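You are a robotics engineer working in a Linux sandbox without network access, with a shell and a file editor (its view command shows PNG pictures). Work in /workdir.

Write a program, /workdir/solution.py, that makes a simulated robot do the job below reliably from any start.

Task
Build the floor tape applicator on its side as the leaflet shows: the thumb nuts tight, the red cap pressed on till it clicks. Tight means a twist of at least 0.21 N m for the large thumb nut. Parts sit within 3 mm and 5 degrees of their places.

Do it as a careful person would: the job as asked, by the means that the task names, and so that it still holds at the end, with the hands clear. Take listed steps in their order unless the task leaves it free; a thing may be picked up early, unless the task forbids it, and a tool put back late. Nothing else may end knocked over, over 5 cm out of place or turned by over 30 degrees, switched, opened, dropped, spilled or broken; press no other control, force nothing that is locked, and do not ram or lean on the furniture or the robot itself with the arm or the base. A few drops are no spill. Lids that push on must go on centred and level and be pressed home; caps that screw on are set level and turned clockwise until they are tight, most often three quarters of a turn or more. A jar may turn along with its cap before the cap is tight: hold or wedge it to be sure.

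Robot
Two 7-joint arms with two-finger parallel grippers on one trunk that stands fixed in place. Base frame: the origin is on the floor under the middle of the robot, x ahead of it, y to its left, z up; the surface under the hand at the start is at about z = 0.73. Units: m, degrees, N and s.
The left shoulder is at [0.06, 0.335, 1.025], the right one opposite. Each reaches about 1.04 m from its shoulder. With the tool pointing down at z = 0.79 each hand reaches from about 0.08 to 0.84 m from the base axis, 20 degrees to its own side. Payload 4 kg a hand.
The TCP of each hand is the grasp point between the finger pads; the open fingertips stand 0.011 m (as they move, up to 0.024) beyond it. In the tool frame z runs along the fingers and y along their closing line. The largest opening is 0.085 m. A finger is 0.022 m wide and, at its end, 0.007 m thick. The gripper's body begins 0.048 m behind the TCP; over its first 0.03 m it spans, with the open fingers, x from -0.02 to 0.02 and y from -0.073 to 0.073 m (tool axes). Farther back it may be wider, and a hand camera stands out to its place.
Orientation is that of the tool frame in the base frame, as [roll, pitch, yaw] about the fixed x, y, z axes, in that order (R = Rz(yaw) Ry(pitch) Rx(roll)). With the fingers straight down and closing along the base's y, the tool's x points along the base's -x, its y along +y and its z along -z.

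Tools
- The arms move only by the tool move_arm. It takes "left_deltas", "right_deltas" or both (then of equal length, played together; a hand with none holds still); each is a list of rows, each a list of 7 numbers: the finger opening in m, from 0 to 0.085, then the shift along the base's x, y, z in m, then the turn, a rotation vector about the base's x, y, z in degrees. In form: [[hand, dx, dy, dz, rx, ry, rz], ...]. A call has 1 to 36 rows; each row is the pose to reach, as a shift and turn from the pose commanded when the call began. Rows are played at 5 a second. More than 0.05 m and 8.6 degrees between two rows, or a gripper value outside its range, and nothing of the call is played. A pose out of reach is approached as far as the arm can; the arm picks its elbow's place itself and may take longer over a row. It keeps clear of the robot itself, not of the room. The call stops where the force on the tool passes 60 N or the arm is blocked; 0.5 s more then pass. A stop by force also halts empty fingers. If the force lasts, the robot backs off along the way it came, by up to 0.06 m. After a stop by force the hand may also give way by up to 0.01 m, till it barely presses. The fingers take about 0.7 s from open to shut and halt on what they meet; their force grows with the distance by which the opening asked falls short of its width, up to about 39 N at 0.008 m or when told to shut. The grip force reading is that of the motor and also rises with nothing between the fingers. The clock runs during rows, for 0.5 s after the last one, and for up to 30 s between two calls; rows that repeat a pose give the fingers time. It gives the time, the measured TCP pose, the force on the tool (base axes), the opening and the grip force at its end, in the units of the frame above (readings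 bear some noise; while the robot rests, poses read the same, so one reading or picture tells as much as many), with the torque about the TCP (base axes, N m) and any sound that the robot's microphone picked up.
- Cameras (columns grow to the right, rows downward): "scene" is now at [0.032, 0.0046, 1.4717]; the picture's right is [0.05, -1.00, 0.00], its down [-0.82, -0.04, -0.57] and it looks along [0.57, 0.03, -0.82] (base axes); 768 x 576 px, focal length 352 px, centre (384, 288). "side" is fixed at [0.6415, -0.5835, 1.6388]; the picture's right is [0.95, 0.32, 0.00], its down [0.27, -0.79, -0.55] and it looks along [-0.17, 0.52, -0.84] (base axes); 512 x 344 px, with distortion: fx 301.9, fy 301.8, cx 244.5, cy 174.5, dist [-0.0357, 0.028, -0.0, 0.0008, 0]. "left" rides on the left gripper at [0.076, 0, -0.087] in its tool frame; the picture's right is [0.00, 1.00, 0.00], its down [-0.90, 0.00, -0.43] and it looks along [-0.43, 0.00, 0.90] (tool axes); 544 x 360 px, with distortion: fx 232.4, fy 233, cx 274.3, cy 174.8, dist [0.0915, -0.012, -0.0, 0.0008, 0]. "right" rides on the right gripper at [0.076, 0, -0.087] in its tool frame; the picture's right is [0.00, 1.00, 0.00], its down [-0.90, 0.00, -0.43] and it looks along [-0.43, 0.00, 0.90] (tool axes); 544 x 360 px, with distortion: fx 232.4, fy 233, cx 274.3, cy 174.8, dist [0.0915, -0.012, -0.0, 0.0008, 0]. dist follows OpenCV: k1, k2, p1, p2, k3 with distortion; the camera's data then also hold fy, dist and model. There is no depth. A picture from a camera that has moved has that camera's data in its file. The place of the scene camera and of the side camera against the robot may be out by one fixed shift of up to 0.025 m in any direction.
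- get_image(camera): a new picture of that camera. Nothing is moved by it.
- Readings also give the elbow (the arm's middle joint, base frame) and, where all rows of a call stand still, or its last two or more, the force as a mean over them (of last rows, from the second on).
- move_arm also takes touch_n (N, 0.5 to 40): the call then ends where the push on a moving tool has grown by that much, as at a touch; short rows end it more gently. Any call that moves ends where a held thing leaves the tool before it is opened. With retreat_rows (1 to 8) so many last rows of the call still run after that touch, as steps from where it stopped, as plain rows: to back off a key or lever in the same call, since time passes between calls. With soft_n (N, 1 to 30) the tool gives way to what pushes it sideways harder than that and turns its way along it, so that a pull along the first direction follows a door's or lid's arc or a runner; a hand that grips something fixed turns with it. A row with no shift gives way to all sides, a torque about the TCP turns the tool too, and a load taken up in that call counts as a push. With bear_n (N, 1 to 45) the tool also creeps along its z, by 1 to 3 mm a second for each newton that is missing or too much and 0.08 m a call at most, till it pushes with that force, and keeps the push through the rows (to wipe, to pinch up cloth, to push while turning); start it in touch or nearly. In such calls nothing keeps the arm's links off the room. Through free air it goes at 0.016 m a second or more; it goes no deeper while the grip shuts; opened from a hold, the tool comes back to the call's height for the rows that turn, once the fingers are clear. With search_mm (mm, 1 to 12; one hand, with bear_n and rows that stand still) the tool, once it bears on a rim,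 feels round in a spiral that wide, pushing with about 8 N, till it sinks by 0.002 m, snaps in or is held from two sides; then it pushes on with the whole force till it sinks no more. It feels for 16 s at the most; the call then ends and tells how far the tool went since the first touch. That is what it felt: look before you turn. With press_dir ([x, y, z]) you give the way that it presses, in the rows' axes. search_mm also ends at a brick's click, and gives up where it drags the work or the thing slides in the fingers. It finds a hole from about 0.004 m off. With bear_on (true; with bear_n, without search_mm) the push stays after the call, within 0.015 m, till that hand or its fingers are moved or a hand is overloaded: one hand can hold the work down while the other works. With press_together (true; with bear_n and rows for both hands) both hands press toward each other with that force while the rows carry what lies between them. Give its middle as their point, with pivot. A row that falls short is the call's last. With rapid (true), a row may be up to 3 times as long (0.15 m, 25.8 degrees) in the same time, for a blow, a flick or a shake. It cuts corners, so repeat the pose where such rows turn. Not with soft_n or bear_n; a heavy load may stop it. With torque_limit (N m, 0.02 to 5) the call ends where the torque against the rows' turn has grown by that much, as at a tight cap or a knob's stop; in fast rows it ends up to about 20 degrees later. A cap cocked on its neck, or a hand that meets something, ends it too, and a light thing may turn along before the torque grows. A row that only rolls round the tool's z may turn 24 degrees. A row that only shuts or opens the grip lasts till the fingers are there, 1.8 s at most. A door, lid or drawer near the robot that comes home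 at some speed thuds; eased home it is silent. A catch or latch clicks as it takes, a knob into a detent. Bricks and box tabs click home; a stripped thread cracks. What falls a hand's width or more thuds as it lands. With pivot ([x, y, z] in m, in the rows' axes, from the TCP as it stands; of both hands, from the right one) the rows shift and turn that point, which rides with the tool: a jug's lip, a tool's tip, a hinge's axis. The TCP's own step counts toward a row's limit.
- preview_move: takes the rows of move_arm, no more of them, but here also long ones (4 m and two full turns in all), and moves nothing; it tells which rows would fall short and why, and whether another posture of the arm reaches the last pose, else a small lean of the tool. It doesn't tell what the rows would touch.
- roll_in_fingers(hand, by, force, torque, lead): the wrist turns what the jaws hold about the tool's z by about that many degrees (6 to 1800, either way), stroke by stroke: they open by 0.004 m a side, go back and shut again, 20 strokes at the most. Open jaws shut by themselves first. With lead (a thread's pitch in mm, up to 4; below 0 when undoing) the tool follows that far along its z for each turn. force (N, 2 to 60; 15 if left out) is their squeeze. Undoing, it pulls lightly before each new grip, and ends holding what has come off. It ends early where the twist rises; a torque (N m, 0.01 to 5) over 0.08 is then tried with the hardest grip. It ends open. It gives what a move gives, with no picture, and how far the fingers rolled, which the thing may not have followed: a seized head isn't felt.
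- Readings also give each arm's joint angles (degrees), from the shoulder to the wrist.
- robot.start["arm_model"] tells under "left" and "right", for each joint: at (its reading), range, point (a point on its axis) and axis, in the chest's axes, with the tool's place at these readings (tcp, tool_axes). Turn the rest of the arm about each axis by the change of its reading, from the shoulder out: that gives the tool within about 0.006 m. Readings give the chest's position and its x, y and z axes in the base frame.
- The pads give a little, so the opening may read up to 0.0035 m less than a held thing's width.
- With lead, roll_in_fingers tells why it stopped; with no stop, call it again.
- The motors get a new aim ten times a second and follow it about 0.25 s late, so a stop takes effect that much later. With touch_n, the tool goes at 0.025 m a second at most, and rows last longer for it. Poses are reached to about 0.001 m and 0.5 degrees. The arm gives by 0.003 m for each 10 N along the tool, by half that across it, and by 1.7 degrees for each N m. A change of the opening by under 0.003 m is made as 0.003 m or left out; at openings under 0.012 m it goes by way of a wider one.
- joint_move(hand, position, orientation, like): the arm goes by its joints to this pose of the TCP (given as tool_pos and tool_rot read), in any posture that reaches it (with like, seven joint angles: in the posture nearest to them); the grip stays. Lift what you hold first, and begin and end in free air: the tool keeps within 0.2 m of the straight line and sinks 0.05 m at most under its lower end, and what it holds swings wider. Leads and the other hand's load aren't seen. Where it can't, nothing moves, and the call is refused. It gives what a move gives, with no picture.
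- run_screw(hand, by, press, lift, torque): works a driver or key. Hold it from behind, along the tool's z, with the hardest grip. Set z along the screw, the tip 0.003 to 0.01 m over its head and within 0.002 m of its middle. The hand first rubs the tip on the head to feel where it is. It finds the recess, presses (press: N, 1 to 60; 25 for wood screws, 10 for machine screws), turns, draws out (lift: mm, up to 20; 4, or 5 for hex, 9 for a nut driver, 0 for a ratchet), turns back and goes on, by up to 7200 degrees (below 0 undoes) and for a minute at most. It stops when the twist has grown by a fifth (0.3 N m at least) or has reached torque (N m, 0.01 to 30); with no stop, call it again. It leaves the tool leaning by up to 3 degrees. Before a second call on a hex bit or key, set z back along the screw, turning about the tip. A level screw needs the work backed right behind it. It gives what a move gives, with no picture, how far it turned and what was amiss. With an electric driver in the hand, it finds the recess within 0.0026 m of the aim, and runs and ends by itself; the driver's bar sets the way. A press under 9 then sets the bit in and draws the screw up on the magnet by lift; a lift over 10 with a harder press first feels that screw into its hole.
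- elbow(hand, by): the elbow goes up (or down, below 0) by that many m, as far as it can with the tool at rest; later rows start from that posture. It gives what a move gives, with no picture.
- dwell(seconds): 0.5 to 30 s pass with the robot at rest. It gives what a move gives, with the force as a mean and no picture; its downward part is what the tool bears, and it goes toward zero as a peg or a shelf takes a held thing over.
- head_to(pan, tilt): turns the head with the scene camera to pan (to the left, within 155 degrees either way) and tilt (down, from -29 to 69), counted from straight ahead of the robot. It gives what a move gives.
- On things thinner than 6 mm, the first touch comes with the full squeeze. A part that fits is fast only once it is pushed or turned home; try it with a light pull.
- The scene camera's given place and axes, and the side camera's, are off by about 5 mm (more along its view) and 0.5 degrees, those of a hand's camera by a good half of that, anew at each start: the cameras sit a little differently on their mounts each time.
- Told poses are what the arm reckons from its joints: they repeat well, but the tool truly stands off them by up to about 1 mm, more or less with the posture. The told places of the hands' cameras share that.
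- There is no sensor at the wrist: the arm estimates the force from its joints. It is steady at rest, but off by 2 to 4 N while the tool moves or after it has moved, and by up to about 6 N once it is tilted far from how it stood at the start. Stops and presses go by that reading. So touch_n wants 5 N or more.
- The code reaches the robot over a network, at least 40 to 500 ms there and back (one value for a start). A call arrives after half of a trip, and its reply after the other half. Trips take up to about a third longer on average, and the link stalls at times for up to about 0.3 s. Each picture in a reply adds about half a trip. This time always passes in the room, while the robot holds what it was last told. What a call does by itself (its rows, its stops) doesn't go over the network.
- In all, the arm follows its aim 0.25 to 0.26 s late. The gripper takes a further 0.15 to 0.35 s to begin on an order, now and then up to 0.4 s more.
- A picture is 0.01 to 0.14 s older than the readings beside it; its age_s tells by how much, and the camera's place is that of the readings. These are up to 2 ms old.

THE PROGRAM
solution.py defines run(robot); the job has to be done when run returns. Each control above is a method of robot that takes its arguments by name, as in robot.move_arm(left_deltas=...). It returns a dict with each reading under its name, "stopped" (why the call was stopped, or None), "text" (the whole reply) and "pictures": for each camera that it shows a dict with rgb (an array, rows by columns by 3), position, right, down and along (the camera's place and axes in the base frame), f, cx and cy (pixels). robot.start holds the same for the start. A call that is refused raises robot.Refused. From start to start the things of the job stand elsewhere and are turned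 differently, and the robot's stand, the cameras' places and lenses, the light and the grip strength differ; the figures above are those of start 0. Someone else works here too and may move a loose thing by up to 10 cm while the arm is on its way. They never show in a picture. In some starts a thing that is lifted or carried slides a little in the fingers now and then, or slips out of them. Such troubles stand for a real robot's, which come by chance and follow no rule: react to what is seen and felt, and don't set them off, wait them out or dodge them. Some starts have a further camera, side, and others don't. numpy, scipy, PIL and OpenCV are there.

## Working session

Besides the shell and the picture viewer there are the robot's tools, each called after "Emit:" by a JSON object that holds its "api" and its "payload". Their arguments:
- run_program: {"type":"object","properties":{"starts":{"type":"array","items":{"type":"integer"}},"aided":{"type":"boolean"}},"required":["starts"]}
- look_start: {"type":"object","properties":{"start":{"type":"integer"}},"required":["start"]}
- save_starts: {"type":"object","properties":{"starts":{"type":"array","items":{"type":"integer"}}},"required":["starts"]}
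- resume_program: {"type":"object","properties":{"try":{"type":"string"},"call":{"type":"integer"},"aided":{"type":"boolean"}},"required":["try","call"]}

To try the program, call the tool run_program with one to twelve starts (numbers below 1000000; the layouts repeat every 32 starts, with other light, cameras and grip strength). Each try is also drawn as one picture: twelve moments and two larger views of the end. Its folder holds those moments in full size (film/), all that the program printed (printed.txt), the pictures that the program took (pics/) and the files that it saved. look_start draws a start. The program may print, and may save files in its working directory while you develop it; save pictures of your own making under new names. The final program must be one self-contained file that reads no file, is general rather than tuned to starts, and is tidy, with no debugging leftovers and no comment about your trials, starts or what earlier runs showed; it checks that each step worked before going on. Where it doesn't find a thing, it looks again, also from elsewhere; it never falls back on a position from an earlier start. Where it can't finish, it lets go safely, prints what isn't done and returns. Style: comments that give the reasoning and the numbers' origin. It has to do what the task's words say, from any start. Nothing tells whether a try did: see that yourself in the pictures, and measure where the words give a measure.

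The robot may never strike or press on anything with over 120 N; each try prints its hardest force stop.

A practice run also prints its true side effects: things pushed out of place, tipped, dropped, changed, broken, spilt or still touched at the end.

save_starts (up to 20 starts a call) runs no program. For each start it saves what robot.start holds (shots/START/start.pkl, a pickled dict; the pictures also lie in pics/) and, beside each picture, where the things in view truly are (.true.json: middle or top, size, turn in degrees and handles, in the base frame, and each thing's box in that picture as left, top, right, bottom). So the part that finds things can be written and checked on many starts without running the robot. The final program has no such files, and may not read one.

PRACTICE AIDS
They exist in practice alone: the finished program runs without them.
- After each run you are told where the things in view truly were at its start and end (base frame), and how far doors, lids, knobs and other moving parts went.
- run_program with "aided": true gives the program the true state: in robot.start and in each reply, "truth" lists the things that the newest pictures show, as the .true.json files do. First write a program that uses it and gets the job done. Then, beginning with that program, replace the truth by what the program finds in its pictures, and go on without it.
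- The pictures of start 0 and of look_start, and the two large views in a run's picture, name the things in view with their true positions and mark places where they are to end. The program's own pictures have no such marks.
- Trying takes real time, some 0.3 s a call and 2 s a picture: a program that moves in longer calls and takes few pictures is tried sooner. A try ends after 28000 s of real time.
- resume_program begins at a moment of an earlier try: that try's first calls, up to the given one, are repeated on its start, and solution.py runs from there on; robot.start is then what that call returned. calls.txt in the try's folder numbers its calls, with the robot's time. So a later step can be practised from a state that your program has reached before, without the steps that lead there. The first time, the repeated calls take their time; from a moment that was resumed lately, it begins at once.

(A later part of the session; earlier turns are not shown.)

```bash
cd /workdir && cat src/f_plan.py dev.py
```

```text
# ----------------------------------------------------------------------------------------------------------------------
# Choosing a grip
# ----------------------------------------------------------------------------------------------------------------------

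# In mm and the part's axes: the point midway between the pads, how far the fingertips reach past it, the width there,
# the heights between which the pads find hold, the height that the fingers must keep above, and the hand's yaw.
Grip = namedtuple("Grip", "point depth width low high ledge yaw", defaults=(-999, 0))
GRIPS = {
    DISC: [Grip((0, 0, 13), 7, 21, 4, 20, 5.5)],
    GUIDE: [Grip((0, 0, 61), 12, 22, 0, 74)],
    WHEEL: [Grip((0, 0, 8), 6, 58, 3, 13)],
    TAPE: [Grip((0, 46, 45), 4.5, 19.7, 0, 50)],  # by its wall, as the roll is wider than the hand opens
    SPACER: [Grip((0, 0, 31), 10, 18, 0, 42)],
    HUB: [Grip((0, 0, 42), 6, 22.6, 34, 49, 35.5)],
    PRESSURE: [Grip((0, 0, 52), 11, 50, 11, 63)],
    HANDLE: [Grip((25, 0, 61), 12, 28, 0, 74, yaw=yaw) for yaw in (0, 180)],  # as near its weight as the flats allow
    # Between the rollers and between the sticks that it lies on.
    FRAME: [Grip((*uv, 4), 8, 28.4, 0, 8, yaw=yaw + back) for *uv, yaw in ((62, -1.4, -1.3), (50, 97.1, -2.7))
            for back in (0, 180)],
    WASHER: [Grip((0, 0, 1), 4, 21.5, 0, 2)],
    NUT: [Grip((0, 0, 8), 6, 29, 2, 14)],
    CAP: [Grip((0, 0, 8), 6, 20, 0, 13.7)]}
PITCHES = (0, -12, 12, -24, 24, -36, -48, -60, 36, 125, -140)  # the last two turn over a part that stands on its head
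OVER_ALL = 0.135  # above the mat: clear of the longest stud with a nut on its end
PLAY = 0.006  # between each open finger and the part: four times what the pictures may err by
# part: as the bench knows it; body: the same, turned to suit the hand; held: the part in tool axes.
Plan = namedtuple("Plan", "cost arm grip pitch part body held goal")


def hand_for(body, held):
    """The hand's pose that brings the held part to where the body is."""
    R = body.R @ held.R.T
    return body.p - R @ held.p, R


def in_hand(body, p, R):
    return Body(body.shape, (body.p - p) @ R, R.T @ body.R)


def from_hand(held, p, R):
    return Body(held.shape, p + R @ held.p, R @ held.R)


def hand_corners(p, R, opening):
    corners = np.vstack([grid(*box.T).reshape(-1, 3) for box in gripper_boxes(opening)])
    return p + np.vstack([corners, corners * [1, -1, 1]]) @ R.T


def lookalikes(body, flips=True):
    """The body in all turns that make no difference to it, beginning with its y level."""
    if body.shape in (HANDLE, FRAME):
        return [body]
    level = heading(np.cross(UP, body.axis) @ body.R) - 90
    ways = [EYE, turn([0, 180, 0])][:1 + (flips and body.shape in ALIKE_BOTH_WAYS_UP)]
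    bodies = [body.moved(0, body.R @ spin(level) @ way @ spin(yaw) @ body.R.T) for way in ways for yaw in range(0, 360, 15)]
    return [body for body in bodies if len(ways) == 1 or body.axis[2] > -0.5]


def points_near(bodies, p, reach=0.3):
    points = np.vstack([np.zeros((0, 3))] + [body.surface() for body in bodies])
    return points[length((points - p)[:, :2]) < reach]


class Planner:
    """Rates poses of the hand. Costs are about 1 for a thing worth avoiding and infinite for what can't be done."""

    def __init__(self, bench):
        self.bench = bench

    def floor_gap(self, p, R, width):
        corners = hand_corners(p, R, width)
        return (corners[:, 2] - self.bench.floor(corners, 0.003)).min()

    def ease(self, arm, p, R):
        """The cost of a pose to the arm. The hand keeps off the wall, the trunk and the other hand's resting place."""
        strain, wrist = arm.strain(p, R), p - HAND * R[:, 2]
        other = arm.rest_pose()[0] * [1, -1, 1]
        if (strain > 1 or self.bench.off_wall(np.array([p, wrist])).min() < WALL_ROOM - 0.02 or length(wrist[:2]) < 0.17
                or min(length((p - other)[:2]), length((wrist - other)[:2])) < 0.25):
            return np.inf
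        missed = sum(length((p - q)[:2]) < 0.08 and (R * axes).sum() > 2.85 for q, axes in arm.missed)  # within 22 degrees
        return 2 * strain ** 2 + 0.5 * strain + 3 * missed

    @staticmethod
    def room(points, p, R, opening):
        """The cost of what stands near the hand on its way down."""
        points = points[length(nearest_on(points, p, p - HAND * R[:, 2]) - points) < 0.13]
        gap = min(clearance(points, p + height * UP, R, opening) for height in (0, 0.015, 0.035))
        return np.inf if gap < 0.0015 else 2 * ramp(gap, 0.014, 0.0015) ** 2

    def hold(self, part, grip, pitch):
        """The part in tool axes for this grip, with the hand raised off the floor, and the cost of a shallow hold."""
        width, R = grip.width * MM, part.R @ tool_axes(grip.yaw, pitch)
        p = part.point(np.array(grip.point) * MM) - (fingertip(width) - grip.depth * MM) * R[:, 2]
        p = p + max(0, grip.ledge * MM - part.local(hand_corners(p, R, width))[:, 2].min()) * part.axis
        rise = UP - R[2, 1] * R[:, 1]  # sliding along the pads keeps the part between them
        margin = 0.0002 if part.shape is WASHER and self.bench.floor(part.p) > part.p[2] - 0.003 else 0.0015
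        p = p + max(0, margin - self.floor_gap(p, R, width)) * rise / rise[2]
        line = (part.point(np.linspace((*grip.point[:2], grip.low), (*grip.point[:2], grip.high), 40) * MM) - p) @ R
        height = grip.high - grip.low
        touching = height * ((abs(line[:, 0]) < 0.009) & (abs(line[:, 2] - fingertip(width) + 0.0185) < 0.0185)).mean()
        return in_hand(part, p, R), np.inf if touching < min(4, 0.6 * height) else 2 * (1 - min(touching / min(height, 11), 1))

    def taking(self, arm, part, grip, pitch, points, refused):
        """The cheapest way to take the part at this pitch: (cost, the part as turned for it, the part in tool axes)."""
        best = (np.inf, None, None)
        for body in lookalikes(part):
            R = body.R @ tool_axes(grip.yaw, pitch)
            if R[2, 2] > -0.3 or abs(R[2, 1]) > 0.3:
                continue
            held, cost = self.hold(body, grip, pitch)
            p = hand_for(body, held)[0]
            cost += self.ease(arm, p, R) + 2 * abs(R[2, 1]) + abs(arm.unwound(p, R) - arm.yaw) / 1000
            cost += sum(1.5 * ramp(abs(R[:, 1] @ axes[:, 1]), 0.7, 0.95) for place, axes in refused if length(place - p) < 0.02)
            if cost < best[0]:
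                cost += self.room(points, p, R, grip.width * MM + 2 * PLAY)
                best = min(best, (cost, body, held), key=lambda way: way[0])
        return best

    def release_height(self, goal, held, width):
        """How far above the goal the hand has to let go: the stud must keep off the palm, the fingertips off what lies
        under the part."""
        stack = [body for body in self.bench.rig() if self.under(body, goal)]
        points, (p, R), height = points_near(stack, goal.p, 0.12), hand_for(goal, held), 0.0
        while height < 0.06:
            gap = min(self.floor_gap(p + height * UP, R, width), *(clearance(points, p + height * UP, R, opening)
                                                                   for opening in (width, width + 0.008)))
            if gap > 0.0008:
                break
            height += 0.0015 - gap
        return height

    @staticmethod
    def under(body, goal):
        return body.shape in (BASE, FRAME) or length((body.middle - goal.p)[:2]) < 0.003

    def placing(self, arm, held, width, goals, part=None):
        """The cheapest of the goals for a part that is held so: (cost, goal). Goals come with costs of their own."""
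        best = (np.inf, None)
        for own, place in goals:
            points = points_near([body for body in self.bench.bodies(but=part) if not self.under(body, place)], place.p)
            inward = unit(at_height(self.bench.base.middle - place.p, 0))
            for goal in lookalikes(place, flips=False):
                p, R = hand_for(goal, held)
                # With the camera toward the rig's middle, the picture shows most of it.
                cost = own + 0.15 * (1 - R[:, 0] @ inward) + abs(arm.unwound(p, R) - arm.yaw) / 1000
                stud = goal.p[2] - self.bench.mat_z > 0.011 and abs(goal.axis[2]) > 0.99
                cost += max(self.ease(arm, p, R), self.ease(arm, p + stud * (self.bench.mat_z + OVER_ALL - goal.p[2]) * UP, R))
                if cost < best[0] and R[2, 2] < -0.3 and abs(R[2, 1]) < 0.3:
                    drop = self.release_height(goal, held, width)
                    cost += self.room(points, p + drop * UP, R, width + 0.008)
                    cost += np.inf if drop > (0.042 if stud and goal.shape in (DISC, WHEEL) else 0.012) else drop / 0.08
                    best = min(best, (cost, goal), key=lambda way: way[0])
        return best

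    def plan(self, arms, parts, goals, refused):
        """The cheapest way for one of the arms to bring one of the parts to one of the goals."""
        best = Plan(np.inf, *[None] * 7)
        for pitch in PITCHES:
            for part in parts:
                points = points_near(self.bench.bodies(but=part), part.middle)
                for arm in arms:
                    for grip in GRIPS[part.shape]:
                        cost = abs(pitch) % 120 / 40 + 0.2 * arm.parked + 0.3 * length(part.middle - arm.shoulder)
                        if cost > best.cost or (pitch and part.shape is TAPE):
                            continue
                        take, body, held = self.taking(arm, part, grip, pitch, points, refused)
                        if cost + take < best.cost:
                            place, goal = self.placing(arm, held, grip.width * MM, goals, part)
                            if cost + take + place < best.cost:
                                best = Plan(cost + take + place, arm, grip, pitch, part, body, held, goal)
        return best

    def spare_places(self, shape, part=None):
        """Goals on bare mat near the rig, where a part can be stood up or left for the other hand. A part on its head
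        has to go by way of its side."""
        bench = self.bench
        cells, bare = (array[::8, ::8] for array in bench.bare)
        points = points_near(bench.bodies(but=part), bench.base.middle, 0.6)[::4, :2]
        free = np.minimum(bare + 0.015, cKDTree(points).query(cells[..., :2])[0]) - shape.reach
        cost = np.where(free > 0.02, 2 * ramp(free, 0.07, 0.02) + 3 * length((cells - bench.base.middle)[..., :2]), np.inf)
        goals = []
        for _ in range(3):
            spot = cells.reshape(-1, 3)[cost.argmin()]
            if np.isfinite(cost.min()):
                ways = [(0, spin(yaw)) for yaw in range(0, 360, 360 if shape not in (HANDLE, FRAME) else 45)]
                if part is not None and part.axis[2] < -0.5 and shape not in ALIKE_BOTH_WAYS_UP:
                    ways += [(1, spin(yaw) @ turn([0, 90, 0])) for yaw in range(0, 360, 45)]
                goals += [(own, bench.settled(Body(shape, spot - R @ shape.middle, R))) for own, R in ways]
            cost[length(cells - spot) < 0.1] = np.inf
        return goals

# ---- dev hooks ----
import pickle, time as _t
np.set_printoptions(precision=1, suppress=True, linewidth=200)
_LOG = open('log.txt', 'w'); _SHOTS = []; _N = [0]
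def dlog(*a): print(*a, file=_LOG, flush=True)
class _Robot:
    def __init__(s, r): s.r = r; s.start = r.start; s.Refused = r.Refused
    def __getattr__(s, name):
        def f(**k):
            r = getattr(s.r, name)(**k); _N[0] += 1
            if name == 'get_image':
                s.pic = r
                if k['camera'] == 'scene': _SHOTS.append(dict(n=_N[0], cam='scene', pic=r['pictures']['scene'], truth=r.get('truth')))
                return r
            h = k.get('hand') or ('left' if 'left_deltas' in k else 'right')
            g = {a: b for a, b in k.items() if not a.endswith('deltas') and a not in ('hand', 'like', 'orientation', 'position')}
            extra = [l for l in r['text'].split('\n') if not l.startswith(('left', 'right', 'time', 'chest', 'head', 'stopped', 'hardest', 'stops so'))]
            dlog(f"[{_N[0]}] t{r['time']} {h[0]} {name[:4]}", np.array(r[h + '_tool_pos']) * 1e3, np.round(r[h + '_tool_rot']).astype(int), 'F', np.array(r[h + '_wrist_force']), 'Tz', r[h + '_wrist_torque'][2], 'g', round(r[h + '_finger_gap'] * 1e3, 1), r[h + '_grip_force'], 'J', np.round(r[h + '_joint angles']).astype(int)[[2, 6]], 'Ey', round(r[h + '_elbow'][1], 2), g or '', (r['stopped'] or '')[:70], extra or '')
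            return r
        return f
_look = Arm.look
def _dlook(self):
    v = _look(self); r = self.robot.pic
    _SHOTS.append(dict(n=_N[0], cam=self.name, pic=r['pictures'][self.name], truth=r.get('truth'), hand=(self.p, self.R, float(self.read('finger_gap'))), mount=self.camera.mount.copy()))
    v.n = _N[0]; dlog(f'[{_N[0]}] look {self.name}')
    return v
Arm.look = _dlook
def _desc(b): return 'None' if b is None else f"{b.shape.name} {np.round(b.middle*1e3,1)} ax{np.round(b.axis,2).tolist()}"
def _truth(name, p):
    T=[t for t in (_SHOTS and _SHOTS[-1]['truth'] or []) if name.split()[-1] in t['name']]
    if not T: return ''
    t=min(T,key=lambda t:length(np.array(t['centre'])-p)); return f"err {np.round((p-t['centre'])*1e3,1)} T{t['tilt']} y{t['yaw']}"
def _wrap(cls, name, after):
    f=getattr(cls,name)
    def g(self,*a,**k):
        t0=_t.process_time(); r=f(self,*a,**k); dlog('   #',name,after(self,a,r),f'({_t.process_time()-t0:.1f}s)'); return r
    setattr(cls,name,g)
def _note(**k): _SHOTS[-1].setdefault('notes',[]).append(k)
def _pack(b): return (b.shape.name,b.p,b.R)
_wrap(Bench,'add_found',lambda s,a,r:(a[0].name,r and _desc(s.loose[-1])))
def _tr(s,a,r):
    _note(track=[_pack(b) for b in s.rig()],others=[_pack(b) for b in (a[1] if len(a)>1 else [])])
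    return f"{np.round(s.base.p*1e3,1)} {heading(s.base.R[:,0]):.2f} q{r:.2f} "+_truth('chassis',s.base.point([0.0737,0.0593,0.056]))
_wrap(Bench,'track',_tr)
def _mh(s,a,r):
    b=s.part_in_hand(); _note(held=_pack(b))
    T=[t for t in (_SHOTS[-1]['truth'] or []) if b.shape.name.split()[-1] in t['name']]
    tv=T and np.round((min((np.array(t['centre']) for t in T),key=lambda c:length(c-b.middle))-s.arm.p)@s.arm.R*1e3-s._m0*1e3,0)
    return f"slid{tv} q{r:.2f} {np.round(s.held.p*1e3,1)} ax{np.round(s.held.axis,3).tolist()} "+_truth(b.shape.name,b.middle)
_wrap(Job,'measure_held',_mh)
_wrap(Job,'choose',lambda s,a,r:f"{_desc(r[0].part)} {r[0].arm.name} pitch {r[0].pitch} cost {r[0].cost:.2f} direct {r[1]} "+_truth(r[0].part.shape.name,r[0].part.middle))
_wrap(Job,'take',lambda s,a,r:setattr(s,'_m0',s.held.middle) or f"held {np.round(s.held.p*1e3,1)} ax{np.round(s.held.axis,3).tolist()}")
_wrap(Job,'look_at_seat',lambda s,a,r:r[0] and (_note(held=_pack(s.bench.base.carry(r[0]))),r[1],np.round((r[0].p-seat_of(a[0]).p)*1e3,1),_truth(r[0].shape.name,s.bench.base.carry(r[0]).middle))[1:])
_wrap(Job,'on_stud',lambda s,a,r:round(r[1],2))
_wrap(Job,'takes_twist',lambda s,a,r:(round(a[0],2),r))
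_wrap(Job,'calibrate',lambda s,a,r:(np.round(s.bench.base.p*1e3,1),np.round(a[0].camera.mount*[1e3,1e3,1e3,57.3,57.3,57.3],1)))
_do=Job.do
def _ddo(self,n,step):
    dlog(f'=== {n} {step.shape.name} {step.stud} call {_N[0]} t{self.arm.reply["time"]}')
    _STATE[_N[0]]=dict(n=n,base=_pack(self.bench.base),mounted=[_pack(b) for b in self.bench.mounted],loose=[_pack(b) for b in self.bench.loose],mat_z=self.bench.mat_z,arm=self.arm.name,
        cams=[(a.camera.mount,a.camera.mat,a.p,a.R,a.yaw,a.opening,a.parked) for a in self.arms],geo=(self.bench.mat,self.bench.table,self.bench.bare if not _STATE else None),leaf=[(b.shape.solids[0].b[1],b.p,b.R) for b in self.bench.leaflet])
    _do(self,n,step)
    if n==globals().get('STOP_AFTER'): raise Lost('dev stop')
Job.do=_ddo; _STATE={}
_print=print
def print(*a,**k):
    _print(*a,**k)
    if 'file' not in k: dlog('!!!',*a)
_run = run
def run(robot):
    try: _run(_Robot(robot))
    finally: pickle.dump(_SHOTS, open('shots.pkl', 'wb')); pickle.dump(_STATE, open('state.pkl', 'wb'))
```

```bash
cd /workdir && sed -n 1,290p src/g_job.py
```

```text
# ----------------------------------------------------------------------------------------------------------------------
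# The job
# ----------------------------------------------------------------------------------------------------------------------

# The leaflet's steps 2 to 8, in order: the part, its stud, and its underside above the mat in mm, which is the sum of
# what lies under it. In step 1 the base frame is laid down, studs up, as it already lies.
Step = namedtuple("Step", "shape stud seat")
STEPS = [Step(DISC, "S", 12), Step(GUIDE, "G", 12), Step(WHEEL, "A", 12),
         Step(TAPE, "S", 16), Step(SPACER, "A", 28),
         Step(HUB, "S", 36), Step(WHEEL, "A", 70),
         Step(HANDLE, "H", 12), Step(PRESSURE, "P", 12),
         Step(FRAME, "A", 86),
         Step(WASHER, "A", 94), Step(WASHER, "P", 94), Step(WASHER, "H", 94),
         Step(CAP, "S", 94), Step(NUT, "A", 96), Step(NUT, "P", 96), Step(NUT, "H", 96)]
FREE_TRAVEL = {NUT: 0.008, CAP: 0.002}  # how far above their seats these meet the thread or the catch
LEAD = 0.00125  # an M8 thread's pitch
TIGHT = 0.38  # N m: the 0.21 asked for, with room for the reading's error of up to 0.15


def seat_of(step):
    """The part at its place, in the base frame's axes. The handle's second hole goes on the pin L."""
    toward_pin = heading(np.subtract(STUDS["L"], STUDS["H"]))
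    return Body(step.shape, np.array([*STUDS[step.stud][:2], step.seat]) * MM, spin(toward_pin * (step.shape is HANDLE)))


class Job:
    def __init__(self, robot):
        self.robot = robot
        self.arms = [Arm(robot, "left"), Arm(robot, "right")]
        self.bench = self.planner = None
        self.held, self.width = None, 0.0  # the part in the working hand, in tool axes, and its width between the pads
        self.grip = self.taken_from = None
        self.lost_at = None  # where a part left the hand that has not been seen since

    # Getting about ----------------------------------------------------------------------------------------------------

    def safe_height(self, R):
        """The TCP's height at which the hand and what it holds pass over everything on the mat."""
        points = hand_corners(0, R, 0) if self.held is None else np.vstack([hand_corners(0, R, 0), self.held.surface() @ R.T])
        return self.bench.mat_z + OVER_ALL - points[:, 2].min()

    def rise(self, height=None):
        """Goes straight up, and leans toward the shoulder only after the first 40 mm, if the arm is too short."""
        arm, height = self.arm, height or self.safe_height(self.arm.R)
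        if height - arm.p[2] > 0.002:
            top = at_height(arm.p, height)
            if arm.strain(top, arm.R) > 1 and arm.joints(top, arm.R)[1] > 0.7:
                arm.go(at_height(arm.p, min(height, arm.p[2] + 0.04)))
                top = arm.within_reach(top, arm.R)[0]
            arm.go(top, step=0.03)

    def travel(self, arm, p, R, opening=None):
        """Goes over the top of everything to above the pose, with the other arm out of the way."""
        if arm is not self.arm:
            self.park()
            self.arm = arm
        height = max(self.safe_height(arm.R), self.safe_height(R))
        self.rise(height)
        p = at_height(p, max(p[2], height))
        arm.go(*(arm.within_reach(p, R) if arm.strain(p, R) > 1 else (p, R)), opening)

    def park(self):
        if not self.arm.parked:
            self.travel(self.arm, *self.arm.rest_pose(), FULL_OPEN)
            self.arm.parked = True

    def look_from(self, arm, offset, yaw, pitch=0, centre=None):
        """A picture from a place relative to the rig's middle on the mat. y and yaw count toward the arm's own side."""
        centre = at_height(self.bench.base.middle if centre is None else centre, self.bench.mat_z)
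        R = tool_axes(yaw * arm.side, pitch)
        self.travel(arm, *arm.within_reach(centre + np.array(offset) * [1, arm.side, 1], R), FULL_OPEN)
        return arm.look()

    # Looking round ----------------------------------------------------------------------------------------------------

    def find_rig(self):
        """A first, rough place for the base frame, from the head camera."""
        cells = cells_round(np.array([0.55, 0, 0.73 + MAT_THICKNESS]), (0.35, 0.6))
        for pan, tilt in ((0, 55), (25, 50), (-25, 50), (0, 40), (0, 68)):
            self.robot.head_to(pan=pan, tilt=tilt)
            base = find_base([View(self.robot.get_image(camera="scene")["pictures"]["scene"], Camera())], cells)
            if base:
                self.bench = Bench(base)
                self.planner = Planner(self.bench)
                return
        raise Trouble("the base frame is nowhere to be seen")

    def calibrate(self, arm):
        """Turning the hand shows the camera's sideways error, pitching it the error along the fingers."""
        bench = self.bench
        for height in (0.18, 0.21, 0.16):
            views = [self.look_from(arm, (0, -0.03, height + 0.04), 90)]
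            bench.base = find_base(views, cells_round(at_height(bench.base.middle, bench.mat_z), 0.25)) or bench.base
            views += [self.look_from(arm, (0, 0, height), yaw, pitch) for yaw, pitch in ((90, 22), (90, -20), (180, 0), (270, 0))]
            base, score = calibrate(arm.camera, views, bench.base)
            if score > 0.7:
                bench.base = base
                bench.learn_mat_colour(views)
                return views
        raise Trouble(f"the {arm.name} camera can't be calibrated")

    def sweep(self, arm, further=0.0):
        """Overlapping pictures of the arm's half of the table, from three sides."""
        return [self.look_from(arm, (x * (1 + 5 * further), y + further, 0.21), yaw) for x, y, yaw in
                ((0.09, 0.18, 270), (0.09, 0.34, 270), (0.04, 0.34, 180), (-0.02, 0.34, 90), (-0.02, 0.18, 90))]

    def survey(self):
        views, heights = [], []
        for arm in self.arms:
            views += self.calibrate(arm)
            heights.append(self.bench.base.p[2])
            self.bench.mat_z = np.mean(heights)
            views += self.sweep(arm)
        self.bench.map_table(views)
        self.take_stock(views, self.bench.whole_table())

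    def take_stock(self, views, cells):
        """Looks for each part that is neither on the rig nor known to lie somewhere."""
        bench = self.bench
        for shape in RESTS:
            known = [body.shape for body in bench.loose + bench.mounted].count(shape)
            for _ in range([step.shape for step in STEPS].count(shape) - known):
                if not bench.add_found(shape, views, cells):
                    break

    def look_round(self, near):
        """Looks from three sides for what has fallen or been moved near this place."""
        arm = self.arms[int(near[1] < self.bench.base.middle[1])]
        views = [self.look_from(arm, (0, 0, 0.21), yaw, centre=near) for yaw in (100, 180, 260)]
        self.bench.refresh(views, near, 0.15)
        self.take_stock(views, cells_round(at_height(near, self.bench.mat_z), 0.2))

    def parts_like(self, shape):
        """The loose parts of this kind. If none is known, both arms look all over the table, and then further out."""
        bench = self.bench
        for further, arm in ((f, a) for f in (0, 0.08) for a in sorted(self.arms, key=lambda arm: arm.parked)):
            if not any(body.shape is shape for body in bench.loose):
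                views = [self.look_from(arm, (0, 0, 0.22), 270)] + self.sweep(arm, further)
                bench.refresh(views, bench.base.middle, 1.0)
                self.take_stock(views, bench.whole_table())
        parts = [body for body in bench.loose if body.shape is shape]
        if not parts:
            raise Lost(f"no {shape.name} is to be found")
        return parts

    # Taking a part ----------------------------------------------------------------------------------------------------

    def choose(self, step, refused):
        """A plan straight to the stud or, where that is much worse, to a spare place. Returns it and which it is."""
        parts = self.parts_like(step.shape)
        goal = self.bench.base.carry(seat_of(step)).moved(FREE_TRAVEL.get(step.shape, 0) * UP)
        parts = [part for part in parts if length((part.p - goal.p)[:2]) < 0.008] or parts  # one stuck on the stud goes first
        plan = self.planner.plan(self.arms, parts, [(0, goal)], refused)
        for part in parts if plan.cost > 4 else ():
            spare = self.planner.plan(self.arms, [part], self.planner.spare_places(step.shape, part), refused)
            if spare.cost + 2 < plan.cost:
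                return spare, False
        if np.isinf(plan.cost):
            self.bench.loose.remove(parts[0])
            self.bench.doubted.append(parts[0])  # it may have been something else
            raise Trouble(f"there is no room to grip the {step.shape.name}")
        return plan, True

    def fetch(self, step, refused):
        """Takes the step's part so that it can go on its stud, standing it up or handing it over on the way if need be."""
        aim = view = None
        for _ in range(14):
            plan, direct = self.choose(step, refused)
            p, R = hand_for(plan.body, plan.held)
            if view and plan.arm is self.arm and length(plan.part.middle - aim) < 0.02:
                self.take(plan, view, refused)
                if direct:
                    return plan.goal
                self.set_down(plan.goal)
                view = None
            else:
                self.travel(plan.arm, p, R, min(plan.grip.width * MM + 0.03, FULL_OPEN))
                aim, view = plan.part.middle, plan.arm.look()
                self.bench.refresh([view], aim, 0.14)
                if not any(body.shape is step.shape for body in self.bench.loose):
                    self.look_round(aim)
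                    view = None
        raise Trouble(f"the {step.shape.name} doesn't stay where it was seen")

    def take(self, plan, view, refused):
        arm, bench, name = plan.arm, self.bench, plan.part.shape.name
        width, (p, R) = plan.grip.width * MM, hand_for(plan.body, plan.held)
        if length(turn_vector(R @ arm.R.T)) > 8 or length((p - arm.p)[:2]) > 0.025:
            self.travel(arm, p, R)
        # A last look from just above, as it may have been moved meanwhile.
        over = plan.body.surface()[:, 2].max() + 0.012 - hand_corners(p, R, width)[:, 2].min()
        arm.go(p + over * UP, R, width + 2 * PLAY, step=0.03)
        close = arm.look()
        body, score = bench.measure(plan.body, [close], bench.bodies(but=plan.part))
        if score < FOUND - 0.2 or length(body.middle - plan.body.middle) > 0.008:  # the hand's shadow dulls colours
            bench.refresh([close], plan.body.middle, 0.0)
            raise Trouble(f"the {name} isn't where it was")
        body = bench.measure(plan.body, [view, close], bench.bodies(but=plan.part))[0]
        held = self.planner.hold(body, plan.grip, plan.pitch)[0]
        p, R = hand_for(body, held)
        arm.go(p + (over - 0.008) * UP, R)
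        if arm.go(p, step=0.004, touch_n=8):
            if arm.p[2] - p[2] > 0.002:
                refused.append((p, R))
                raise Trouble(f"a finger met something beside the {name}")
            arm.go(p + 0.001 * UP)
        gap = arm.grip(0.0)
        if not width - 0.005 < gap < width + 0.003:  # the pads give by up to 3.5 mm
            arm.grip(width + 2 * PLAY)
            refused.append((p, R))
            raise Trouble(f"the fingers shut to {gap / MM:.0f} mm on the {name}")
        bench.loose.remove(plan.part)
        self.held, self.grip, self.width, self.taken_from = in_hand(body, arm.p, arm.R), plan.grip, width, body
        arm.go(arm.p + 0.012 * UP, step=0.004)

    def holding(self):
        return self.held is not None and abs(self.arm.read("finger_gap") - self.width) < 0.006

    def part_in_hand(self):
        return from_hand(self.held, self.arm.p, self.arm.R)

    def measure_held(self, view):
        """Fits the part in the fingers. The pads fix it across their faces; along them it may have slid or turned."""
        arm, body, grip = self.arm, self.part_in_hand(), self.grip
        if not self.holding():
            raise Trouble(f"the {body.shape.name} has slipped out")
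        # The tape roll and the side frame are held beside their weight, and droop. 
        droop, twist = (4 if body.shape in (TAPE, FRAME) else 0.7), 1.5 * (body.shape in (HANDLE, FRAME))
        pivot = body.point(np.array(grip.point) * MM)
        ends = np.array([(*grip.point[:2], grip.low), (*grip.point[:2], grip.high)]) * MM

        def judged(body, slack, doubt):
            body, edges = fit([view], body, slack, axes=arm.R, about=pivot)
            on_pads = ((body.point(ends) - arm.p) @ arm.R[:, 2]).min() < fingertip(self.width)
            return body, (edges + likeness([view], [view.free], body)[0]) * on_pads - doubt

        # One picture tells distance poorly. So the part is taken to sit as it was gripped, unless it fits clearly better
        # when slid the way that its weight pulls, or far better when moved in any other way.
        fits = [judged(body, (1.5, 0.5, 0.3, droop, 1, twist), 0)]
        for sideways, doubt in ((0, 0.15), (12, 0.4)):
            shifts = grid(np.arange(-sideways, sideways + 1, 2), [0], np.arange(-6, 17, 2)).reshape(-1, 3) * MM @ arm.R.T
            guesses = []
            for angle in range(-48, 49, 8):
                turned = body.moved(0, turn(angle * arm.R[:, 1]), pivot)
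                scores = likeness([view], [view.free], turned, shifts) - 3 * length(shifts)
                guesses.append((scores.max() - abs(angle) / 800, turned.moved(shifts[scores.argmax()])))
            guesses = [body] + [guess for _, guess in sorted(guesses, key=lambda guess: -guess[0])[:3]]
            fits += [judged(guess, (0.3 + sideways / 3, 0.5, 4, droop, 8, twist), doubt) for guess in guesses]
        best, score = max(fits, key=lambda result: result[1])
        self.held = in_hand(best, arm.p, arm.R)
        return score

    def lower(self, goal, height, step, force):
        """Takes the held part down to so far above the goal. Returns how far above that a touch stopped it, or None."""
        p, R = hand_for(goal, self.held)
        if self.arm.go(p + height * UP, R, step=step, touch_n=force):
            return self.arm.p[2] - p[2] - height
        return None

    def lower_home(self, goal):
        """Down to the goal, or as near as the hand gets, by feel over the last 4 mm. Returns whether it got there."""
        drop = self.planner.release_height(goal, self.held, self.width)
        if self.part_in_hand().p[2] - goal.p[2] < drop + 0.006 or self.lower(goal, drop + 0.004, 0.005, 10) is None:
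            self.lower(goal, drop or -0.0015, 0.001, 6)
        return self.part_in_hand().p[2] - goal.p[2] < drop + 0.0045

    def let_go(self):
        self.lost_at, self.held = self.part_in_hand().middle, None
        self.arm.grip(min(self.width + 0.008, FULL_OPEN))

    def set_down(self, goal):
        p, R = hand_for(goal, self.held)
        self.travel(self.arm, p, R)
        self.arm.go(p + 0.03 * UP, R, step=0.03)
        self.measure_held(self.arm.look())
        self.lower_home(goal)
        self.let_go()
        self.bench.loose.append(goal)
        self.lost_at = None
        self.rise()

    # Putting it on ----------------------------------------------------------------------------------------------------

    def aim(self, step, goal):
        """Looks at the part and the rig in one picture, so that the camera's errors cancel. Returns the goal anew."""
        bench, arm = self.bench, self.arm
        view, before, base = arm.look(), self.held, bench.base
```

```bash
cd /workdir && sed -n 290,570p src/g_job.py
```

```text
        view, before, base = arm.look(), self.held, bench.base
        self.measure_held(view)
        bench.track([view], [self.part_in_hand()])
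        goal = bench.base.carry(Body(goal.shape, base.local(goal.p), base.R.T @ goal.R))
        if angle_between(before.axis, self.held.axis) > 6 or length(before.p - self.held.p) > 0.008:
            cost, goal = self.planner.placing(arm, self.held, self.width, [(0, goal)])
            if np.isinf(cost):
                raise Trouble(f"the {step.shape.name} has slid too far in the fingers")
        return goal

    def bring_over(self, step, goal):
        """Brings the part to 3 mm over the stud's end, correcting its aim till a look no longer changes that much.

        Returns the goal as last seen and the height of the stud's end above it.
        """
        arm, close = self.arm, False
        for _ in range(8):
            p, R = hand_for(goal, self.held)
            tip = self.bench.base.p[2] + STUDS[step.stud][2] * MM - goal.p[2]
            if length((p - arm.p)[:2]) > 0.02 or length(turn_vector(R @ arm.R.T)) > 10:
                self.travel(arm, p, R)
                close = False
            elif close and length(p + (tip + 0.006) * UP - arm.p) < 0.004:
                arm.go(p + (tip + 0.003) * UP, R, step=0.002)
                return goal, tip
            else:
                arm.go(p + (tip + 0.006) * UP, R, step=0.005)
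                close = True
            goal = self.aim(step, goal)
        raise Trouble(f"the {step.shape.name} doesn't keep still over its stud")

    def put_on(self, step, goal):
        arm = self.arm
        for _ in range(5):
            goal, tip = self.bring_over(step, goal)
            # The stud's tapered end leads a part in from 1.5 mm beside it. A stop within 3 mm of the end is a miss.
            depth = min(0.007, tip - 0.002)
            short = self.lower(goal, tip - depth, 0.001, 7)
            on = short is None or depth - short > 0.003 or step.shape is TAPE
            if not on and depth - short < -0.0012:
                # It hangs lower in the fingers than the picture told, and the aim rests on that height.
                self.held = in_hand(self.part_in_hand().moved((depth - short) * UP), arm.p, arm.R)
            elif not on:
                low = arm.bear([(arm.p, arm.R)] * 3, 7, search_mm=3)
                on = hand_for(goal, self.held)[0][2] + tip - low[2] > 0.0035
                goal = goal.moved(at_height(self.part_in_hand().p - goal.p, 0) * on)
            if on and (self.lower_home(goal) or self.jiggle(goal)) and not self.has_tipped():
                self.let_go()
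                return
            arm.go(arm.p + (goal.p[2] + tip + 0.006 - self.part_in_hand().p[2]) * UP, step=0.005)
        raise Trouble(f"the {step.shape.name} doesn't go on its stud")

    def has_tipped(self):
        """A washer that misses the stud turns between the pads under less force than can be felt."""
        if self.held.shape is not WASHER:
            return False
        before = self.held
        self.measure_held(self.arm.look())
        tipped, self.held = angle_between(self.held.axis, before.axis) > 25, before
        return tipped

    def jiggle(self, goal):
        """Frees a part that has stuck on its way down, under a light push. Returns whether it then got to the goal."""
        arm, rows = self.arm, []
        for angle in range(0, 721, 40):
            # The handle is turned to and fro on its stud, so that its second hole finds the pin.
            about = spin(3.5 * np.sin(np.radians(angle / 2)) * (goal.shape is HANDLE))
            circle = (spin(angle)[:, 0] - EYE[0] * (angle % 720 == 0)) * MM
            rows.append((goal.p + about @ (arm.p - goal.p) + circle, about @ arm.R))
        arm.bear(rows, 8)
        return self.lower_home(goal.moved(at_height(self.part_in_hand().p - goal.p, 0)))

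    def on_stud(self, step, views):
        """Looks for the step's part along its stud. Returns the best match in the base frame's axes, and its score."""
        bench = self.bench
        seat, rig = bench.base.carry(seat_of(step)), bench.rig()
        masks = [view.unexplained([body for body in rig if body.shape in STUD_SHAPES.values()]) for view in views]
        shifts = np.arange(0, STUDS[step.stud][2] - step.seat, 2)[:, None] * MM * UP
        hung = seat.moved(shifts[likeness(views, masks, seat, shifts).argmax()])
        play = 5 if step.shape is TAPE else 1 if step.shape in (WASHER, FRAME) else 0.5  # of its bore on the stud
        fits = []
        for guess, slack, doubt in ((seat, 0.5, 0), (seat, 3, 0.05), (hung, 4, 0.1)):
            body, edges = fit(views, guess, (play, play, slack, 0, 0, 2 * (step.shape is HANDLE)), others=rig)
            fits.append((in_hand(body, bench.base.p, bench.base.R), edges + likeness(views, masks, body)[0] - doubt))
        return max(fits, key=lambda result: result[1])

    def look_at_seat(self, step, leeway):
        """The step's part on its stud (None if it isn't there), and whether it is down to so far over its seat.

        One picture that shows it in place will do. Anything else is judged from three sides together.
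        """
        arm, bench, seat, views = self.arm, self.bench, seat_of(step), []
        beside = 0.0035 if step.shape is TAPE else 0.0025  # the hub's tapered end will centre the roll
        for yaw in (None, 120, 240):
            views.append(arm.look() if yaw is None else self.look_from(arm, (0, 0, 0.19), yaw, centre=bench.base.point(seat.p)))
            bench.track(views, [bench.base.carry(seat)])
            body, score = self.on_stud(step, views)
            seen = score > (0.55 if step.shape is SPACER else FOUND)  # steel on a white wheel has little contrast
            if seen and length((body.p - seat.p)[:2]) < beside and body.p[2] - seat.p[2] < leeway:
                return body, True
        return body if seen else None, False

    def check_seat(self, step):
        """Counts the part as mounted if it is down on its seat; a nut or the cap need only be on the stud's end."""
        body, seated = self.look_at_seat(step, 0.003 + 1.4 * FREE_TRAVEL.get(step.shape, 0))
        if body is None:
            raise Trouble(f"the {step.shape.name} isn't on its stud")
        self.lost_at = None
        if not seated:
            self.bench.loose.append(self.bench.base.carry(body))
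            raise Trouble(f"the {step.shape.name} isn't down on its seat")
        self.bench.mounted.append(body if step.shape in FREE_TRAVEL else seat_of(step))

    # Making fast ------------------------------------------------------------------------------------------------------

    def over_stud(self, step, height):
        return self.bench.base.point(np.array([*STUDS[step.stud][:2], height]) * MM)

    def handiest_arm(self, step):
        """The arm that best reaches the stud with its fingers straight down."""
        p = self.over_stud(step, 160)
        return min(self.arms, key=lambda arm: self.planner.ease(arm, p, tool_axes(arm.middle_yaw(p))) + 0.2 * arm.parked)

    def takes_twist(self, zero):
        """Turns the nut on in small steps and never back, as the hand springs back after a stop by torque.

        Returns whether it got tight. A weak grip slips at 0.3 to 0.45 N m, and then shows that much over many steps.
        """
        arm, twists = self.arm, []
        for _ in range(18):
            pose = arm.p, spin(-3) @ arm.R
            arm.send([pose] * 3, pressing=True)
            arm.assume(*pose)  # the next step counts from what it was told, not from where the twist has let it get
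            twists.append(arm.read("wrist_torque")[2] - zero)
            if len(twists) > 1 and twists[-1] > TIGHT and twists[-2] > TIGHT - 0.1:
                return True
            if len(twists) >= 10 and max(twists[-4:]) < 0.15:
                return False
        return np.mean(sorted(twists[-10:])[5:]) > 0.28

    def tighten(self, step):
        """Turns the nut clockwise in strokes of 260 degrees, the most that the last joint allows, till it is tight."""
        bench, arm, width = self.bench, self.handiest_arm(step), 0.029
        # The fingertips stay 3 mm over the nut's seat, so that the pads hold it over all of its way down.
        height = step.seat + 3 + fingertip(width) / MM
        start = arm.middle_yaw(self.over_stud(step, height)) + 130
        self.travel(arm, self.over_stud(step, height), tool_axes(start), width + 0.012)
        idle = [0.0]  # the reading's bias, from the strokes in which the nut runs free
        for _ in range(16):  # the thread is 6 turns long
            # A grip beside the nut's axis drags the rig, so the rig is measured before each stroke.
            bench.track([arm.look()])
            p = self.over_stud(step, height)
            if length((p - arm.p)[:2]) > 0.005:
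                self.travel(arm, p, tool_axes(start))
                continue
            if arm.go(p, step=0.004, touch_n=10):
                raise Trouble("a finger met something beside the nut")
            if not width - 0.005 < arm.grip(0.0) < width + 0.003:
                raise Trouble(f"the nut on {step.stud} isn't between the fingers")
            tight = False
            while arm.yaw > start - 245 and not tight:
                rows = [(p - (start - yaw) / 360 * LEAD * UP, tool_axes(yaw)) for yaw in np.arange(arm.yaw, start - 261, -10)]
                if arm.send(rows, torque_limit=0.22):
                    if arm.yaw < start - 215:
                        break  # too near the joint's stop to go on in steps
                    tight = self.takes_twist(np.median(idle))
                else:
                    idle.append(min(arm.read("wrist_torque")[2], 0.1))
            arm.grip(width + 0.012)
            if tight:
                return
            arm.send([(p, tool_axes(yaw)) for yaw in np.linspace(arm.yaw, start, 14)])
        raise Trouble(f"the nut on {step.stud} doesn't get tight")

    def press_cap(self, step):
        """Presses on the cap with shut fingers, ever harder till it clicks. A push fit takes up to 45 N."""
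        arm = self.handiest_arm(step)
        top = step.seat + CAP_HEIGHT + fingertip(0) / MM
        self.travel(arm, self.over_stud(step, top + 20), tool_axes(arm.middle_yaw(self.over_stud(step, top)) + 60), 0.0)
        clicks = arm.clicks
        for force in (28, 45, 45):
            self.bench.track([arm.look()])
            arm.go(self.over_stud(step, top + 12))
            arm.go(self.over_stud(step, top - 1), step=0.002, touch_n=6)
            arm.bear([(arm.p, arm.R)] * 10, force)
            if arm.clicks > clicks:
                return
            arm.go(self.over_stud(step, top + 20))
        if not any(arm.clicks for arm in self.arms):
            print("No click was heard from the cap, though it took the full push.")

    def make_fast(self, step):
        (self.tighten if step.shape is NUT else self.press_cap)(step)
        self.rise()
        self.arm.grip(0.05)
        self.bench.mounted.pop()
        body, home = self.look_at_seat(step, 0.0025)
        self.bench.mounted.append(body or seat_of(step))
        if not home:
            raise Trouble(f"the {step.shape.name} on {step.stud} isn't home")

    # The whole --------------------------------------------------------------------------------------------------------

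    def recover(self):
        """Gets the hand empty and up in free air. What it still holds is put on bare mat, or else where it came from."""
        arm = self.arm
        if self.holding():
            self.rise()
            goals = self.planner.spare_places(self.held.shape) or [(0, self.taken_from)]
            cost, goal = self.planner.placing(arm, self.held, self.width, goals)
            if np.isfinite(cost):
                self.set_down(goal)
            else:
                self.lay_down(min((goal.middle for _, goal in goals), key=lambda p: length(p - arm.shoulder)))
        elif self.held is not None:
            self.lost_at, self.held = self.part_in_hand().middle, None
        if arm.opening == 0:
            arm.grip(min(float(arm.read("finger_gap")) + 0.01, FULL_OPEN))
        self.rise()

    def lay_down(self, spot):
        """Lowers the held part as it hangs, and leaves it to be found again."""
        arm = self.arm
        self.travel(arm, arm.p + at_height(spot - self.part_in_hand().middle, 0), arm.R)
        lowest = self.part_in_hand().surface()[:, 2].min()
        arm.go(arm.p - (lowest - self.bench.floor(spot) + 0.005) * UP, step=0.004, touch_n=7)
        self.let_go()

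    def do(self, number, step):
        """Does one step, going on from whatever state a mishap leaves."""
        bench, refused, checked = self.bench, [], False
        bench.doubted = []
        for _ in range(12):
            try:
                self.recover()
                if self.lost_at is not None:
                    if not checked and length((self.lost_at - bench.base.carry(seat_of(step)).middle)[:2]) < 0.03:
                        checked = True
                        self.check_seat(step)
                    else:
                        near, self.lost_at = self.lost_at, None
                        self.look_round(near)
                if len(bench.mounted) <= number:
                    checked = False
                    self.put_on(step, self.fetch(step, refused))
                    continue
                if step.shape in FREE_TRAVEL:
                    self.make_fast(step)
                return
            except Trouble as trouble:
                print(f"{step.shape.name} on {step.stud}: {trouble}")
        raise Lost(f"the {step.shape.name} couldn't be put on {step.stud}")

    def run(self):
        done = 0
        try:
            for arm in self.arms:
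                arm.unfold()
            self.find_rig()
            self.survey()
            for step in STEPS:
                self.do(done, step)
                done += 1
        except (Trouble, Lost) as trouble:
            print(f"Stopped: {trouble}. Not done: " + ", ".join(f"{s.shape.name} on {s.stud}" for s in STEPS[done:]))
        else:
            print("The applicator is built.")
        for action in (self.recover, self.park) if self.bench else ():
            try:
                action()
            except Trouble as trouble:
                print(f"While withdrawing: {trouble}")


def run(robot):
    Job(robot).run()
```

```bash
cd /workdir && grep -E "variant|>>|trouble" runs/025_start13/log.txt | cut -c1-200; cat exp7.py
```

```text
== variant 8 0 0 0
   >> before [0.456, -0.382, 0.741] 0
   >> closed [0.457, -0.382, 0.742] 2
trouble the right arm was stopped: stopped in row 2 (right hand): the held thing left the tool; the commanded pose is now the measured one
== variant 20 0 0 0
   >> before [0.457, -0.382, 0.741] 0
   >> closed [0.457, -0.382, 0.741] 0
trouble the right arm was stopped: stopped in row 2 (right hand): the held thing left the tool; the commanded pose is now the measured one
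== variant 35 0 0 0
   >> before [0.457, -0.382, 0.741] 0
   >> closed [0.457, -0.382, 0.741] 0
trouble the right arm was stopped: stopped in row 2 (right hand): the held thing left the tool; the commanded pose is now the measured one
== variant 20 0 0 20
   >> before [0.457, -0.382, 0.741] 0
   >> closed [0.457, -0.382, 0.741] 0
trouble the right arm was stopped: stopped in row 2 (right hand): the held thing left the tool; the commanded pose is now the measured one
== variant 35 0 0 20
   >> before [0.457, -0.382, 0.741] 0
   >> closed [0.457, -0.382, 0.741] 0
trouble the right arm was stopped: stopped in row 2 (right hand): the held thing left the tool; the commanded pose is now the measured one
== variant 10 -20 0 0
   >> before [0.457, -0.382, 0.741] 0
   >> closed [0.458, -0.382, 0.741] 0
trouble the right arm was stopped: stopped in row 2 (right hand): the held thing left the tool; the commanded pose is now the measured one
== variant 25 -20 0 0
   >> before [0.458, -0.382, 0.741] 0
   >> closed [0.461, -0.381, 0.741] 0
   >> lifted [0.461, -0.381, 0.741] 0
== variant 10 -45 0 0
   >> before [0.461, -0.381, 0.741] 0
   >> closed [0.461, -0.381, 0.741] 0
   >> lifted [0.46, -0.381, 0.762] 1
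== variant 25 -45 0 0
   >> before [0.461, -0.38, 0.741] 0
   >> closed [0.46, -0.38, 0.741] 0
   >> lifted [0.461, -0.38, 0.763] 1
== variant 10 0 6 0
   >> before [0.461, -0.38, 0.741] 0
   >> closed [0.46, -0.38, 0.741] 0
trouble the right arm was stopped: stopped in row 2 (right hand): the held thing left the tool; the commanded pose is now the measured one
== variant 25 0 6 0
   >> before [0.46, -0.38, 0.741] 0
   >> closed [0.46, -0.38, 0.742] 2
trouble the right arm was stopped: stopped in row 2 (right hand): the held thing left the tool; the commanded pose is now the measured one
== variant 10 0 15 0
   >> before [0.459, -0.38, 0.741] 0
   >> closed [0.459, -0.38, 0.742] 1
   >> lifted [0.459, -0.38, 0.741] 0
def _exp(self,n,step):
    step=STEPS[10]; b=self.bench
    part=min([x for x in b.loose if x.shape is WASHER],key=lambda x:x.p[1]); arm=self.arms[1]
    def tr(tag):
        arm.look(); T=min([t for t in _SHOTS[-1]['truth'] if 'washer' in t['name']],key=lambda t:length(np.array(t['centre'])-arm.p)); dlog('   >>',tag,T['centre'],T['tilt']); return np.array(T['centre'])
    plan=self.planner.plan([arm],[part],self.planner.spare_places(WASHER,part),[])
    self.travel(arm,*hand_for(plan.body,plan.held),0.05); self.take(plan,arm.look(),[]); self.set_down(plan.goal)
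    R0=arm.R
    for force,pitch,roll,cl in [(8,0,0,0),(20,0,0,0),(35,0,0,0),(20,0,0,20),(35,0,0,20),(10,-20,0,0),(25,-20,0,0),(10,-45,0,0),(25,-45,0,0),(10,0,6,0),(25,0,6,0),(10,0,15,0)]:
        dlog('== variant',force,pitch,roll,cl)
        c=tr('before'); R=R0@turn([0,-pitch,0])@turn([roll,0,0]); op=0.03
        tipc=np.array([0.011*np.sign(R[2,0])*-1*(pitch!=0),0,fingertip(0.0215)])
        p=at_height(c,b.mat_z)-R@tipc
        p=p+(b.mat_z+0.0005-hand_corners(p,R,op)[:,2].min())*UP
        try:
            arm.go(p+0.02*UP,R,op); arm.go(p,step=0.003)
            arm.send([(arm.p,arm.R)]*8,bear_n=force,press_dir=[0,0,-1],bear_on=False) if 0 else None
            rows=[[op,0,0,0,0,0,0]]*10+[[float(x),0,0,0,0,0,0] for x in np.linspace(op,cl*MM,4)]+[[cl*MM,0,0,0,0,0,0]]*5
            arm.call('move_arm',right_deltas=rows,bear_n=force,press_dir=[0,0,-1]); arm.opening=cl*MM; arm.assume(*arm.measured()); tr('closed')
            low,rise=arm.p,0.0006*force
            for _ in range(8):
                arm.send([(arm.p+s*rise*UP,arm.R) for s in(0.5,1)],pressing=True); rise=0.0025
                if arm.p[2]>low[2]+0.0012: break
            arm.go(p+0.02*UP,step=0.004); tr('lifted')
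            if arm.read('finger_gap')>0.015 and cl>0: arm.grip(0); tr('squeezed')
            arm.go(p+0.001*UP,step=0.004)
        except Trouble as t: dlog('trouble',t)
        arm.grip(0.032); arm.go(p+0.04*UP); arm.go(arm.p,R0)
    raise Lost('exp')
_do3=Job.do
def _pick(self,n,step):
    k=self.robot.start['left_tool_pos']
    return (_exp if length(np.array(k)-_K)<0.002 else _do3)(self,n,step)
Job.do=_pick
_K=np.array( [0.4566, 0.0551, 1.0068] )
```

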